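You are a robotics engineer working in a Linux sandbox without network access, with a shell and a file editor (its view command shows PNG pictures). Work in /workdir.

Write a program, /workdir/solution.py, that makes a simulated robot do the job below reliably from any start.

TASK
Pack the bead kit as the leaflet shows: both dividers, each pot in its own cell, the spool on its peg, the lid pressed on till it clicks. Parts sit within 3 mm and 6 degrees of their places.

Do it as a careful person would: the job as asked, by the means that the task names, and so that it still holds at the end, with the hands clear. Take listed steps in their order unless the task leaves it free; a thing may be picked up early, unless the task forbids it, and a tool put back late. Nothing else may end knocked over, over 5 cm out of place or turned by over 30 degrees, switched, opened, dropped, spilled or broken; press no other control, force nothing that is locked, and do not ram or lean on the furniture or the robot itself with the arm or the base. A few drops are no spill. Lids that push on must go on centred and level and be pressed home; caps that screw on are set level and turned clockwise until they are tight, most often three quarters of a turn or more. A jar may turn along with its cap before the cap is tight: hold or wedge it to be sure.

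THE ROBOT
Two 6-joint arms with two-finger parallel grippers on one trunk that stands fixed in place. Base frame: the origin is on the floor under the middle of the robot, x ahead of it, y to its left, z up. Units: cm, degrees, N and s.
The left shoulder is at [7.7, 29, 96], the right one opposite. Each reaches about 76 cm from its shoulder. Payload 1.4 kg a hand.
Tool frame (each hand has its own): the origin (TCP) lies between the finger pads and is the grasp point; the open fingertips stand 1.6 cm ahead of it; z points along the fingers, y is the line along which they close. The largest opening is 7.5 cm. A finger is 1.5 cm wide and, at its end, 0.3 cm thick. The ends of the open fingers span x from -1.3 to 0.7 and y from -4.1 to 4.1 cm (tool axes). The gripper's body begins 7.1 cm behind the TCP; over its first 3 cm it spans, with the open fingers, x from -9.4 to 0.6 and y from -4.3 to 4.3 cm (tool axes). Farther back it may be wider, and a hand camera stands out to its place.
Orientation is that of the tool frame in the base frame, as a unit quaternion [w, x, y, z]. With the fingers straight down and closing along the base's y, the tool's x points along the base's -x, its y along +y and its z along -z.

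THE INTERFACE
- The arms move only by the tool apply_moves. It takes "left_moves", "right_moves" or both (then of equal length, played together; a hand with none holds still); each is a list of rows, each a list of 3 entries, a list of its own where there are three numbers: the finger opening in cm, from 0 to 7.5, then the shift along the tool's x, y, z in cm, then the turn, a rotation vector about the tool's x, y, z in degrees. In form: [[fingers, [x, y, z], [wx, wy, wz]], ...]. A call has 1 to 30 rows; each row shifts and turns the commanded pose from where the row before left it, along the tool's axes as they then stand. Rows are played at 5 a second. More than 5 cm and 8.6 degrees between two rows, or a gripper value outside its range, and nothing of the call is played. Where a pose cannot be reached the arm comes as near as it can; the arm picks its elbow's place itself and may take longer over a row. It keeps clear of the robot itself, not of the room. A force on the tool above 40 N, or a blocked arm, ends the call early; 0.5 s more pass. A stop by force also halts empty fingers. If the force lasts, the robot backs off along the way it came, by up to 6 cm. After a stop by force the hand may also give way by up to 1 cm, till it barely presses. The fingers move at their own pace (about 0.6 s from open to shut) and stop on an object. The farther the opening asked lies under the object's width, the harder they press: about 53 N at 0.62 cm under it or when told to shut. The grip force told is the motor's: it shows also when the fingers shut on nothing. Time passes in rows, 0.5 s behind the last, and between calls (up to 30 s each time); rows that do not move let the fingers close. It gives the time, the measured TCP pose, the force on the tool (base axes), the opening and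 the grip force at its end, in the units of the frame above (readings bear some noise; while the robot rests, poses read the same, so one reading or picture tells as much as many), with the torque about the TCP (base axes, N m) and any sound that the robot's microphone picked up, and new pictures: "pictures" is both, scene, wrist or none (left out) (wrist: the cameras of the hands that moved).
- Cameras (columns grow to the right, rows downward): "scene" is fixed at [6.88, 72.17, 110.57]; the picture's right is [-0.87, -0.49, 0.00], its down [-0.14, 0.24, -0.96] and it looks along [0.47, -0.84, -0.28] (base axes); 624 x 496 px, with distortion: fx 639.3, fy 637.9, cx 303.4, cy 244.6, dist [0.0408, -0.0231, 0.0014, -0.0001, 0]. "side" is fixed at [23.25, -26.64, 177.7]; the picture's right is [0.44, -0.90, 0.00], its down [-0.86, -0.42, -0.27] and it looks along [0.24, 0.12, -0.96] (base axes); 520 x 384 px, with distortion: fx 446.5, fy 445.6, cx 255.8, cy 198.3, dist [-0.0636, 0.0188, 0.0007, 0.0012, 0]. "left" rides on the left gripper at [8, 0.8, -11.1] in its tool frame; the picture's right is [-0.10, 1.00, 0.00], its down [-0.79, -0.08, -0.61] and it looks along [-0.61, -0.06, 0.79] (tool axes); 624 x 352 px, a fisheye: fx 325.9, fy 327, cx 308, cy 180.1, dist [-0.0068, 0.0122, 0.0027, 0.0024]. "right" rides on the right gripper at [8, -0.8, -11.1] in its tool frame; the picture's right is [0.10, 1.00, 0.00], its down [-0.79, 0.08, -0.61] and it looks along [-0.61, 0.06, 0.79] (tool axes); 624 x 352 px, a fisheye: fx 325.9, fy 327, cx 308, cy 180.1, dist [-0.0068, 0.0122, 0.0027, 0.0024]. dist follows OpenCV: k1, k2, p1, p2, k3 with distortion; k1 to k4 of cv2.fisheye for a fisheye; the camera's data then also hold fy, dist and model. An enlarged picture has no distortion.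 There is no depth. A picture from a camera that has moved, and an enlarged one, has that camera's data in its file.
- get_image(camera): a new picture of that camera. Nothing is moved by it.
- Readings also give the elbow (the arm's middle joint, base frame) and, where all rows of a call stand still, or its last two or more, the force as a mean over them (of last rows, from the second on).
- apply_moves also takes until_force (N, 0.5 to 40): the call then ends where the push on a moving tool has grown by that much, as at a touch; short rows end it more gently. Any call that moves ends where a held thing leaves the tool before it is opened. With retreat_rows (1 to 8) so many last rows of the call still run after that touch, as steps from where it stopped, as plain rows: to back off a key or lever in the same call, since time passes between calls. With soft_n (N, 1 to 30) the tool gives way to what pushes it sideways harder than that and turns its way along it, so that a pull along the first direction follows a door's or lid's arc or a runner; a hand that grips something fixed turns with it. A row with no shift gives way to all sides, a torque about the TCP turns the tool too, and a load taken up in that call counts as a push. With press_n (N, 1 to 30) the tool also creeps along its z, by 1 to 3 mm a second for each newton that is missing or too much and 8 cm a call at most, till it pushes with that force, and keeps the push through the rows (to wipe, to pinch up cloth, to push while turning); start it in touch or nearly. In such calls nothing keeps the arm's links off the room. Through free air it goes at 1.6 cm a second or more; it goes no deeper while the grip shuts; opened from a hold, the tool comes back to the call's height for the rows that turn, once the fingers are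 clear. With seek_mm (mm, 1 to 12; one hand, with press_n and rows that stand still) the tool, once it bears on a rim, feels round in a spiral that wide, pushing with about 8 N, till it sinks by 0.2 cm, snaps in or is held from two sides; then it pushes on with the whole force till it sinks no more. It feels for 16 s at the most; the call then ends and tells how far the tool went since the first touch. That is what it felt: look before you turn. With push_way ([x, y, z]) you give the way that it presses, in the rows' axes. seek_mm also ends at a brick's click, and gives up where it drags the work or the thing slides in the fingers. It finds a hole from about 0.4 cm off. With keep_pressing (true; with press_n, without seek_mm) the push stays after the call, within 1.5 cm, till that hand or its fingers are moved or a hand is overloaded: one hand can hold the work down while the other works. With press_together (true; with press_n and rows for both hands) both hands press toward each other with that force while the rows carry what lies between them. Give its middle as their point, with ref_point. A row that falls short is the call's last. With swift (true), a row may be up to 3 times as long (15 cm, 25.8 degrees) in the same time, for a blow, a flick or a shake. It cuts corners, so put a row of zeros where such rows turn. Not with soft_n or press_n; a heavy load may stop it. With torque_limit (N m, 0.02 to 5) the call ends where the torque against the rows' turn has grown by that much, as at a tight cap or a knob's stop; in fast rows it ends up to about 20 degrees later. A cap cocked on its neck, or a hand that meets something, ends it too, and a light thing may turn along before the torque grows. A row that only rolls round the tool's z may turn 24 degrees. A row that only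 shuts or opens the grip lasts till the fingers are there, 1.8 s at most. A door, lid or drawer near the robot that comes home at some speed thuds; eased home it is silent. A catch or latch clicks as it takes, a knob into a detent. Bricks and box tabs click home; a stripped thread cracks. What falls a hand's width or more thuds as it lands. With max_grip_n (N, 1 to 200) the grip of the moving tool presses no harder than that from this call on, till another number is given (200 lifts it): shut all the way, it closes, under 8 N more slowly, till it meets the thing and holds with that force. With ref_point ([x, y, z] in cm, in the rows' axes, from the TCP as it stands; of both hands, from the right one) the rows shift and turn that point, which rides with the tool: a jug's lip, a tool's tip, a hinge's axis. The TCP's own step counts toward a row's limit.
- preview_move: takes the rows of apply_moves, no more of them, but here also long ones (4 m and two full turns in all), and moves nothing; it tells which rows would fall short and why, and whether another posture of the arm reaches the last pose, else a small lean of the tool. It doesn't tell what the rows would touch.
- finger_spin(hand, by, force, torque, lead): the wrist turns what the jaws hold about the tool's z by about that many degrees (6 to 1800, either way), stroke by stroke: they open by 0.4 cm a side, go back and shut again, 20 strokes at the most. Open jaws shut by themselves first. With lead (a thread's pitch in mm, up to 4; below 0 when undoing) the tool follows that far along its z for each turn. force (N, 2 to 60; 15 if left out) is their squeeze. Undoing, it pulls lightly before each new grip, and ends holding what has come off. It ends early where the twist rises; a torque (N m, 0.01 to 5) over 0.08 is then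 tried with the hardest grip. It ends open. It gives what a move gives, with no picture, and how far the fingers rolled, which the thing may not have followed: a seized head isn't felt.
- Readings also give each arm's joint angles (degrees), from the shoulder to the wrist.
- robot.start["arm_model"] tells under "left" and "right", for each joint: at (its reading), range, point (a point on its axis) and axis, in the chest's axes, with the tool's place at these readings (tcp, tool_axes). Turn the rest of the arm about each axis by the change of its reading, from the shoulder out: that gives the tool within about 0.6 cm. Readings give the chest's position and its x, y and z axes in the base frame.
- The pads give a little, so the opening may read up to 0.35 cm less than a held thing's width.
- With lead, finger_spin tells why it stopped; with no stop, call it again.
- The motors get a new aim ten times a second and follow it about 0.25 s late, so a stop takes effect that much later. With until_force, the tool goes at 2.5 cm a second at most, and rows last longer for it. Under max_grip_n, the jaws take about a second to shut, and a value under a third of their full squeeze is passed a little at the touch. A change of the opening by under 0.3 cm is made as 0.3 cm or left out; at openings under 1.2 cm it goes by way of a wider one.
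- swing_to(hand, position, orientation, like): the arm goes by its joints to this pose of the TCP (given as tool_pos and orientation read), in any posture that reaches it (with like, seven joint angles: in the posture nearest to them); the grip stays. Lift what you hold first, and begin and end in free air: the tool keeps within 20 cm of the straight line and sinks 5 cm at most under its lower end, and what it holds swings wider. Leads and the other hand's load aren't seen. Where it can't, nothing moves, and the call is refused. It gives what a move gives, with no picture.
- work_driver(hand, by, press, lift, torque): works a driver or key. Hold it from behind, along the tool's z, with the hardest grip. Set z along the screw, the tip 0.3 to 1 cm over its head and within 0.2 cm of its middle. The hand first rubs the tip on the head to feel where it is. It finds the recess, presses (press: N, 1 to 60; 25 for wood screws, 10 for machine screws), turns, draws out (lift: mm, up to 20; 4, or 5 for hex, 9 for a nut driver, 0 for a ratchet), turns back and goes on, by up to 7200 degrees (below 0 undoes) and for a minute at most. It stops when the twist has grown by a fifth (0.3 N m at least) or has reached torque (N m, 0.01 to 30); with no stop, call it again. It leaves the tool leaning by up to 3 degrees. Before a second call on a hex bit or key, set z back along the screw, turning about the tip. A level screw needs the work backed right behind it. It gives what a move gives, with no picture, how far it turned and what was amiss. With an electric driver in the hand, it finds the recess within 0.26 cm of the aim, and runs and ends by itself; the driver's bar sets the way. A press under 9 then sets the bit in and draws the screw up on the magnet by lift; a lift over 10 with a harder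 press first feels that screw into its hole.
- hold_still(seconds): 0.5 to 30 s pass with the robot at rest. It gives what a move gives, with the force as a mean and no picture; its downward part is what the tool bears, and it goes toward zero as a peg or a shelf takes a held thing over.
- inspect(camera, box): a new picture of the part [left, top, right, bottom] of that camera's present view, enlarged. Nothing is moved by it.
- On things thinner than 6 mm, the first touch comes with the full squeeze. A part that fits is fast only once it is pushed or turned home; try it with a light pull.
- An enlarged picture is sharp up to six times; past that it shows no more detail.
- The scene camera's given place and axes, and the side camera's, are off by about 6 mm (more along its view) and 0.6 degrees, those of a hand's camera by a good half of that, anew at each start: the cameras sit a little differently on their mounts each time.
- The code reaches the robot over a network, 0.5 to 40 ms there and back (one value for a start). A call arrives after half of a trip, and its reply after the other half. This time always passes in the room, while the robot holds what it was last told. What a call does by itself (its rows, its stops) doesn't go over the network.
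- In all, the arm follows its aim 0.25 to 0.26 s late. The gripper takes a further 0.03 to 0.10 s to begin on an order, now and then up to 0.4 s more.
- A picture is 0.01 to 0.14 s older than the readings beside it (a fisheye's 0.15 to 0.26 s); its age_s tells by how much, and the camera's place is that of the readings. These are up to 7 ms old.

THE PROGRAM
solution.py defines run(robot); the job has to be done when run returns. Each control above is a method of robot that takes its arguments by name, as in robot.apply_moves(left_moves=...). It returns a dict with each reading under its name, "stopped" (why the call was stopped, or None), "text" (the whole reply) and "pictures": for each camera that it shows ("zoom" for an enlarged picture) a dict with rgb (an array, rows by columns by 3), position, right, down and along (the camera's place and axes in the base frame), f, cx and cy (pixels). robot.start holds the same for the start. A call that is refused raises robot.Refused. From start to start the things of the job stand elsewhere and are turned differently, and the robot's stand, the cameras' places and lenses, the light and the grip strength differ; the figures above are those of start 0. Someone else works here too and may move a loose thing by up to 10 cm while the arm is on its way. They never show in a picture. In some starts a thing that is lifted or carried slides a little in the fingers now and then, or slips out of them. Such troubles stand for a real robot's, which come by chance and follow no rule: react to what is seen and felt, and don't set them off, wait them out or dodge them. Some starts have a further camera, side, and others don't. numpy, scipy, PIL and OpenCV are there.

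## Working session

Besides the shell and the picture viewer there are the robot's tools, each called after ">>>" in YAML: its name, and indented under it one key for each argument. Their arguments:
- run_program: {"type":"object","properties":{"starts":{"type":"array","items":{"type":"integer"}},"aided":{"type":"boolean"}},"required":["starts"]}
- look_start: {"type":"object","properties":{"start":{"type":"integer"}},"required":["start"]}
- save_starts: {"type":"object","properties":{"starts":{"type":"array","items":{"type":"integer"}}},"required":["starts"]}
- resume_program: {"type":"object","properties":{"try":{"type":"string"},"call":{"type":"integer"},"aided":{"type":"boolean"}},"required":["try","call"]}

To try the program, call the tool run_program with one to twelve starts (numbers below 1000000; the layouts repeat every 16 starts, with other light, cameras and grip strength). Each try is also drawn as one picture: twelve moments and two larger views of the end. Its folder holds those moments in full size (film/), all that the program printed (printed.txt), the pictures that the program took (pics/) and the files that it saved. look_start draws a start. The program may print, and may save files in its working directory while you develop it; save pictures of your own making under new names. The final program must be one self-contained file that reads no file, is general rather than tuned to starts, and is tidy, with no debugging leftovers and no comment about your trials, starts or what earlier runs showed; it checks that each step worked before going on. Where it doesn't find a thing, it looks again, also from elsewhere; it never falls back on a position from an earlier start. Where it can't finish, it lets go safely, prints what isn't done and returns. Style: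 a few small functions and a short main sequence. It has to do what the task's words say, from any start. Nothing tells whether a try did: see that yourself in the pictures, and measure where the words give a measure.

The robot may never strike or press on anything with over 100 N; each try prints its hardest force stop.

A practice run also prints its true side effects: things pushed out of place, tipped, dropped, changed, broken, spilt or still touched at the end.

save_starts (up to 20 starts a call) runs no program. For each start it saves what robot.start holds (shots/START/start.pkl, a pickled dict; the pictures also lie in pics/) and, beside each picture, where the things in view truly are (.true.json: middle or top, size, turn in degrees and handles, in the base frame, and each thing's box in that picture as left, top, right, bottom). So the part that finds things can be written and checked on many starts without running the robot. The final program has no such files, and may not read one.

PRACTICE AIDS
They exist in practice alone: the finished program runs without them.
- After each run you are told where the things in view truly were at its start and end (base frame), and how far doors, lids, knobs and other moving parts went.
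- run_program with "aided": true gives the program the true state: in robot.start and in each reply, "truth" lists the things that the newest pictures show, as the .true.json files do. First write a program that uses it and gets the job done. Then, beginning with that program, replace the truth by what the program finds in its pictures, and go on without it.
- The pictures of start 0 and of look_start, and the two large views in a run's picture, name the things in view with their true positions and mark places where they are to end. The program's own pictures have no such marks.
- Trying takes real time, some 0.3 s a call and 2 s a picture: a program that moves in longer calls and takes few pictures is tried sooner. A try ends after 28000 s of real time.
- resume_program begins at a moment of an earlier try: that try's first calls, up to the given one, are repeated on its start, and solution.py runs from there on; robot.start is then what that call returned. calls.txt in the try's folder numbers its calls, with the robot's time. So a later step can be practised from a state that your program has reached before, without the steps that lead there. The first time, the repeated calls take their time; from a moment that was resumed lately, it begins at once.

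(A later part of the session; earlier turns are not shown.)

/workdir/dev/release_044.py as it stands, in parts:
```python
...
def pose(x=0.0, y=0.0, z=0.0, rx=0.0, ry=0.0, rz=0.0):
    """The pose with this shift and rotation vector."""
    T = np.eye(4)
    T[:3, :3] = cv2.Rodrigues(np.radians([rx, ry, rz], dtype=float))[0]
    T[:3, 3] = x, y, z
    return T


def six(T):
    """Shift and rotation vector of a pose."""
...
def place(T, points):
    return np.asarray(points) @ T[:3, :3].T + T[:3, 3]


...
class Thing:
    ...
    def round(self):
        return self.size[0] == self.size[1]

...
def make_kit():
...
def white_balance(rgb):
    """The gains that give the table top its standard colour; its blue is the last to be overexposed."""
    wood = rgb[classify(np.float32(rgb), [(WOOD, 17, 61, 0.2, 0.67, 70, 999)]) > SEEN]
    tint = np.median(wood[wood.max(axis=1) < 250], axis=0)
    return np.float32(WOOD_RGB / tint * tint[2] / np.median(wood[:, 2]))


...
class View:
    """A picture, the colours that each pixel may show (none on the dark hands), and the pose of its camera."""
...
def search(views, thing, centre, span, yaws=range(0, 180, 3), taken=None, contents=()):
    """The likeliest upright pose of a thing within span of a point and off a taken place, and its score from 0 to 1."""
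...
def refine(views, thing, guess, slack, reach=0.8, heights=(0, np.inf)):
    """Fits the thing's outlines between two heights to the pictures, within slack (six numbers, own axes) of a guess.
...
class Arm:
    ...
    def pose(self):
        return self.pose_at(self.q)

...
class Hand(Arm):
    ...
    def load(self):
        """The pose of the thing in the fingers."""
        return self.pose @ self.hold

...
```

View /workdir/dev/a.png

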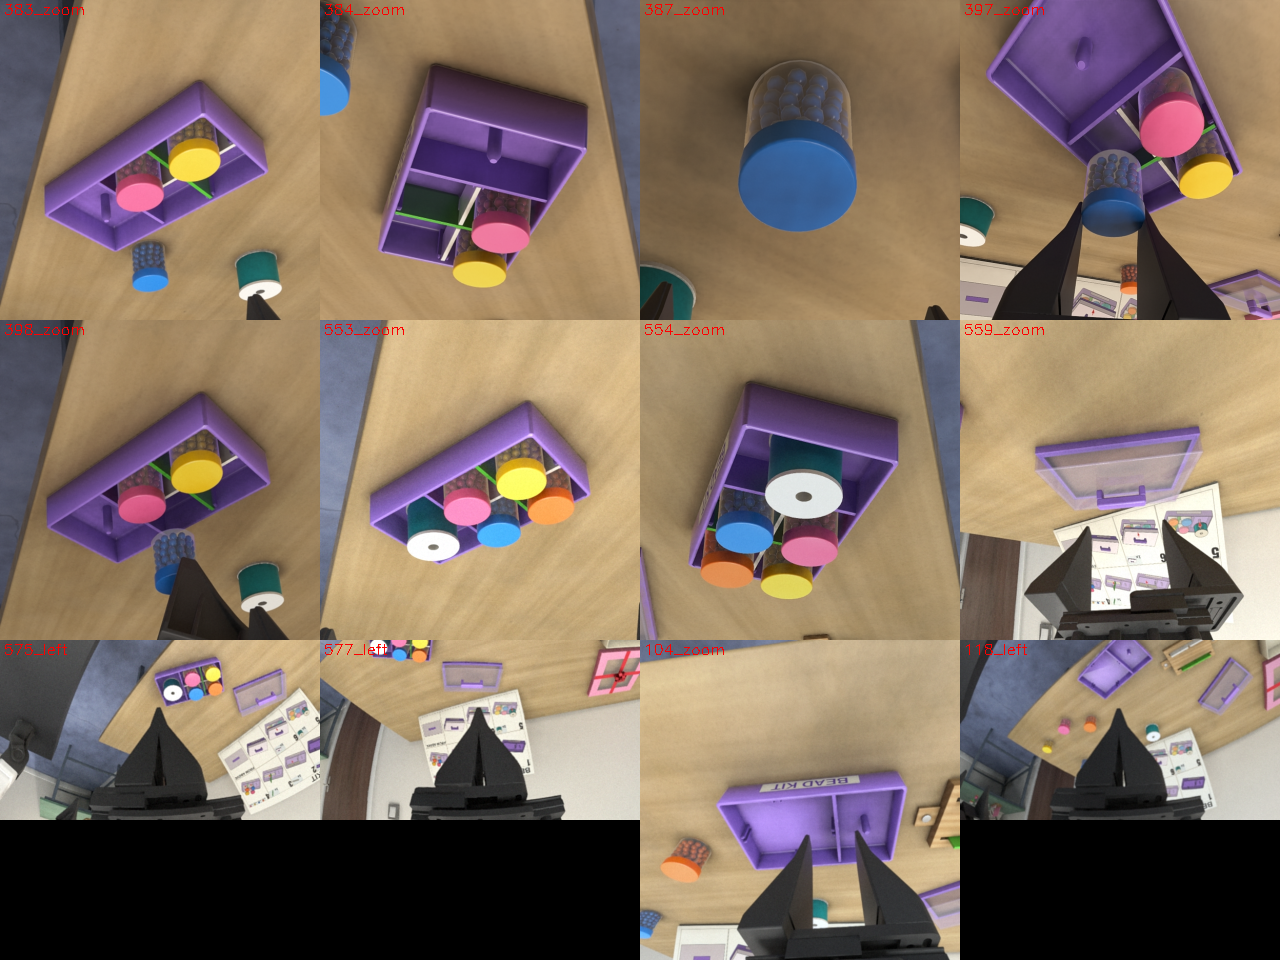

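View /workdir/dev/b.png

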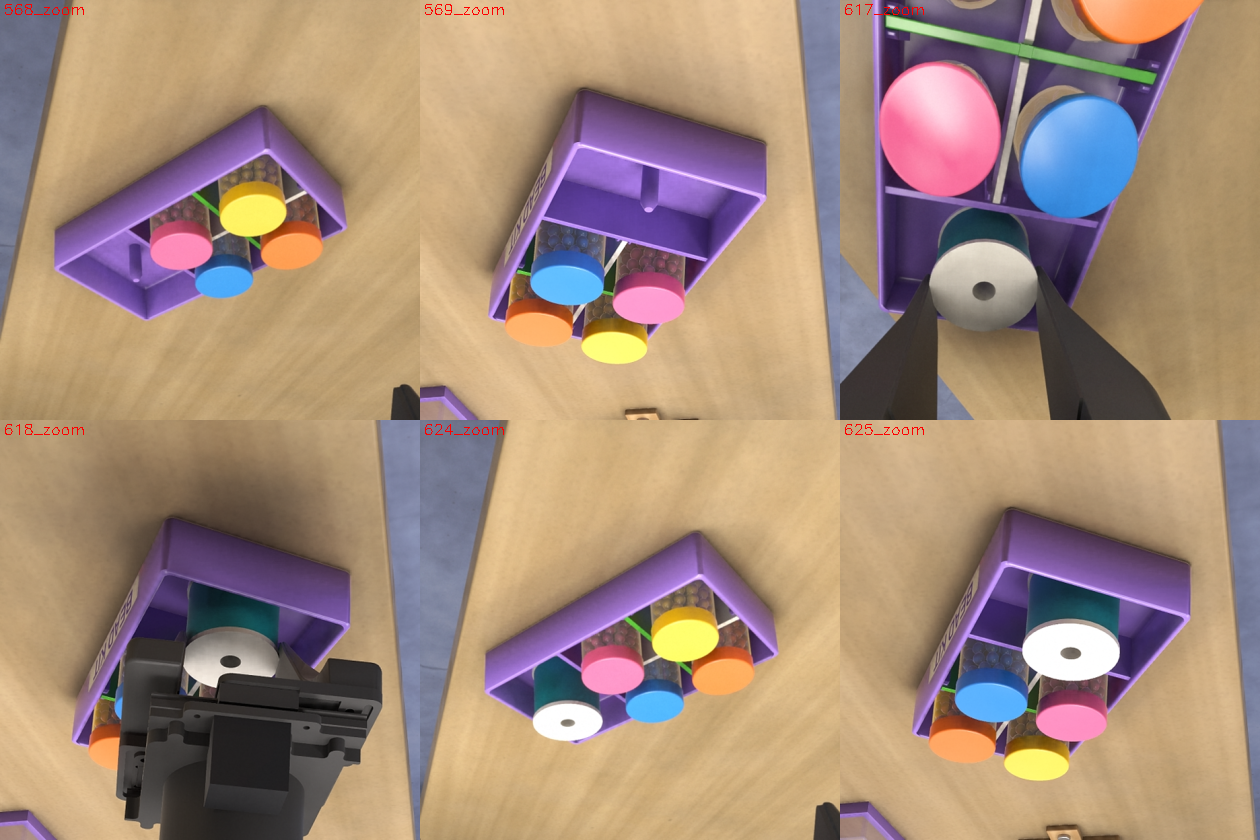

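```bash
cd /workdir/dev && cat > m1.py <<'EOF'
import sys,glob,json,re,numpy as np,cv2
sys.path.insert(0,'/workdir/dev')
import importlib.util
sp=importlib.util.spec_from_file_location('rel44','/workdir/dev/release_044.py');S=importlib.util.module_from_spec(sp);sys.modules['rel44']=S;sp.loader.exec_module(S)
from numpy.linalg import inv,norm
rows={}
for f in ('e044.txt','e045.txt'):
    for l in open(f):
        st,*P=[np.array(p.split(),float) for p in l.split(';')];rows[int(st[0])]=P
def view(f,gains=None):
    d=json.load(open(f[:-4]+'.json'));d['rgb']=cv2.imread(f)[...,::-1].copy()
    T=np.eye(4);T[:3,3]=d['position'];T[:3,:3]=cv2.Rodrigues(cv2.Rodrigues(np.transpose([d[a] for a in('right','down','along')]))[0])[0]
    return S.View(d,T,S.white_balance(d['rgb']))
def one(st):
    d=glob.glob(f'/workdir/runs/04[45]_start{st}')[0];P=rows[st];c=P[0]
    z=sorted(glob.glob(d+'/pics/*_zoom.png'));n=[int(f.split('/')[-1][:3]) for f in z]
    k=max(i for i in range(len(n)-1) if n[i+1]==n[i]+1)
    case,_,pots,spool,_=S.make_kit();T0=S.pose(c[0],c[1],74,rz=c[3]);views=[]
    for f in z[k:k+2]:
        v=view(f);g=S.search([v],case,T0[:3,3],9,c[3]+np.arange(-15,16,3))[0]
        T,s=S.refine([v],case,g,(2,2,3,6,6,8),2);T,s=S.refine([v],case,T,(2,2,3,6,6,8),0.5)
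        v.camera=T0@inv(T)@v.camera;views.append(v)
    out=[]
    for t,p in zip([*pots,spool],P[3:8]):
        seat=T0@t.seat;T,s=S.refine(views,t,seat,(0.5,0.5,0.05,0.1,0.1,0.01),0.7,(seat[2,3]+2.1,np.inf))
        out.append(np.r_[S.six(inv(seat)@T)[:2],S.place(inv(seat),p)[:2]]*10)
    return st,c[3],n[k],np.array(out)
if __name__=='__main__':
    from multiprocessing import Pool
    R=Pool(4).map(one,sorted(rows))
    for st,yaw,n,o in R: print(st,int(yaw),n,' | '.join('%4.1f %4.1f (%4.1f %4.1f)'%tuple(r) for r in o))
    for sel in (lambda y:y>0,lambda y:y<0):
        D=np.array([o[:,2:]-o[:,:2] for _,y,_,o in R if sel(y)]);print(len(D),'true-seen mean',D.mean(0).round(2).tolist(),'std',D.std(0).round(2).tolist())
        D=np.array([o[:,2:] for _,y,_,o in R if sel(y)]);print('   true mean',D.mean(0).round(2).tolist(),'std',D.std(0).round(2).tolist())
EOF
timeout 500 python3 m1.py
```

```text
5000 54 640  0.5 -0.8 (-0.2 -0.7) | -0.1 -1.3 (-0.5  0.6) |  0.0 -1.3 (-0.0 -0.7) |  1.1 -1.8 ( 0.8 -1.1) |  0.5  1.5 (-0.1 -0.4)
5001 56 600  0.3 -0.0 (-0.8 -0.5) |  0.6  0.6 (-0.1  0.8) | -0.1 -1.4 (-1.7 -1.4) |  0.0  0.3 (-0.9  0.0) |  0.7 -0.5 (-0.4 -0.0)
5002 54 546 -0.1 -0.7 ( 0.0  0.7) | -0.1 -1.6 ( 0.0 -0.2) |  0.6 -1.5 (-0.6  0.1) | -0.1 -1.6 (-1.2 -0.0) |  0.7  0.8 ( 0.1  1.0)
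5003 -141 513 -0.5  0.4 (-0.9 -0.5) | -0.2 -0.6 (-0.3 -1.4) | -0.6  0.6 (-1.2 -0.9) | -0.3 -0.3 (-0.6 -1.9) | -0.3 -0.5 (-0.4 -0.5)
5004 49 509 -0.8  0.4 (-2.0  1.0) |  1.2  0.0 ( 0.4  0.1) |  0.5  0.1 (-0.9 -0.0) |  0.9 -0.2 (-0.6 -0.1) |  0.2 -0.8 (-0.2  0.1)
5005 -139 498 -1.4 -1.0 (-0.1 -0.6) |  0.1 -0.7 ( 1.5  0.9) | -0.7  0.1 ( 1.4  1.3) | -2.0 -1.5 (-1.0 -0.2) | -0.7  0.0 (-0.2 -0.1)
5006 58 543 -0.3 -0.7 (-0.9 -1.2) |  1.8 -0.6 ( 0.7 -1.1) | -0.4 -0.0 (-2.2 -0.1) |  0.0 -0.1 (-1.4 -0.5) | -0.6  0.0 (-0.1 -0.4)
5007 58 616 -0.4  0.4 (-1.1  1.0) |  0.8 -0.8 (-0.4  0.6) | -0.1 -0.6 (-1.3  0.5) |  0.4  0.0 (-1.1  0.9) |  1.0  0.3 (-0.7  0.4)
5008 53 586 -0.0 -1.7 ( 0.1 -1.4) | -0.5 -0.6 ( 0.2 -0.1) | -0.3 -0.3 ( 0.4 -0.6) | -0.4 -0.8 ( 0.4 -0.7) |  1.0  0.4 ( 0.7 -0.7)
5009 46 509  1.2 -0.5 (-0.4 -0.3) |  0.2 -0.8 (-0.9 -1.2) |  1.0 -0.6 (-1.2 -1.2) | -0.4  0.0 (-2.3  0.1) | -0.1 -0.5 (-0.8 -0.5)
5010 56 569 -0.2 -0.3 (-0.5  0.8) | -0.2  0.3 (-0.9  0.3) | -0.4 -0.2 (-1.4  0.0) | -0.5 -0.3 (-0.9  0.0) |  0.7  0.6 ( 0.5  0.6)
5011 57 452 -0.3 -1.1 (-0.4 -0.6) |  0.2 -0.6 ( 0.3 -0.1) |  0.8  0.0 ( 0.4  0.2) |  0.1 -1.1 ( 0.3  0.2) |  0.8  0.5 ( 0.2  0.1)
5012 -137 457  0.5 -0.3 ( 1.3 -0.1) | -0.5  0.5 ( 0.1 -0.4) | -0.4  1.3 (-0.7  1.1) | -1.1 -0.9 (-1.1 -1.4) | -0.3 -0.6 (-0.8 -0.4)
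5013 60 661 -0.5 -0.0 (-1.2  0.4) |  0.8  0.5 (-0.6  0.4) |  0.6  0.6 (-1.2  0.9) |  0.3 -0.7 (-1.0 -0.5) |  0.6 -0.6 (-0.5  0.0)
5014 58 558 -0.2  0.4 (-1.1  1.0) |  1.1  0.2 ( 0.5  1.1) |  1.2  0.6 ( 0.0  0.2) |  0.1 -0.6 (-0.6  0.0) |  0.7 -0.4 (-0.1 -0.4)
5015 -134 473 -0.1  1.2 (-0.4  1.1) |  0.0  0.0 (-0.2 -0.5) |  0.5 -1.0 (-1.2 -1.2) | -0.7 -0.2 (-1.6 -0.7) | -0.5  0.0 (-1.5  0.2)
5016 56 589  0.1 -0.7 (-0.8 -0.5) |  0.3 -0.8 (-0.9  0.3) | -0.3 -1.2 (-0.8 -0.8) |  0.4 -0.5 (-0.1  0.6) |  1.8  0.6 ( 0.2 -0.8)
5017 56 624  0.2  0.6 (-0.5  0.8) |  0.0  0.1 (-0.9  0.3) |  0.3  0.2 (-1.4  0.0) | -1.2 -0.4 (-2.6 -1.1) |  0.2 -0.7 ( 0.5  0.6)
5018 54 523 -0.1 -0.8 ( 0.6 -0.1) | -0.4 -1.8 ( 0.6 -1.1) | -0.7  0.0 ( 0.2  0.7) | -0.9 -0.7 (-0.4  0.6) |  0.2  0.2 (-0.7  0.4)
5019 -141 509 -0.2 -0.4 ( 1.1  0.4) | -0.5 -0.6 ( 1.0  0.1) |  0.2 -0.1 ( 0.9 -0.0) | -0.5  0.4 (-0.1  0.3) | -0.7 -0.1 ( 0.3  0.3)
5020 53 535 -0.2 -0.2 (-0.4  0.8) |  0.8 -0.5 ( 0.2 -0.1) |  1.4 -0.6 (-0.3  0.2) |  0.1  0.7 (-0.9  0.9) |  0.9  0.3 ( 0.3  1.5)
5021 -140 497 -1.0  0.1 (-1.3  0.1) | -0.6  0.8 (-0.9  1.0) |  0.7 -0.5 ( 0.6 -1.5) | -0.8  0.1 (-1.2 -0.0) | -0.7 -0.2 (-0.2 -1.0)
5022 56 649 -1.0 -0.1 (-1.1  1.7) |  0.0  0.6 (-0.1  0.8) |  1.0  0.0 ( 0.3  1.1) | -0.7 -1.4 (-1.8 -0.5) |  0.4  0.7 ( 0.5  0.6)
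5023 58 519  0.1  0.2 (-0.6  0.2) |  0.3 -0.3 (-0.4  0.6) |  0.5 -0.0 ( 0.0  0.2) |  0.8 -0.5 (-0.6  0.0) |  0.8  0.6 ( 0.2  1.0)
18 true-seen mean [[-0.53, 0.48], [-0.51, 0.52], [-0.96, 0.31], [-0.83, 0.47], [-0.61, -0.01]] std [[0.54, 0.58], [0.65, 0.63], [0.83, 0.57], [0.73, 0.6], [0.54, 0.82]]
   true mean [[-0.63, 0.17], [-0.14, 0.11], [-0.65, -0.03], [-0.84, -0.06], [-0.03, 0.15]] std [[0.57, 0.85], [0.55, 0.66], [0.78, 0.65], [0.85, 0.57], [0.44, 0.62]]
6 true-seen mean [[0.38, 0.06], [0.47, 0.05], [0.04, -0.26], [-0.04, -0.24], [0.06, -0.01]] std [[0.75, 0.51], [0.74, 0.93], [1.17, 0.87], [0.64, 0.84], [0.66, 0.39]]
   true mean [[-0.04, 0.05], [0.2, -0.05], [-0.03, -0.2], [-0.93, -0.63], [-0.49, -0.24]] std [[0.96, 0.57], [0.82, 0.87], [1.03, 1.1], [0.5, 0.77], [0.57, 0.44]]
```

```bash
cd /workdir && cmp solution.py dev/release_044.py && cmp solution.py runs/045_start5023/solution.py && echo "final file is the tested one"
```

```text
final file is the tested one
```

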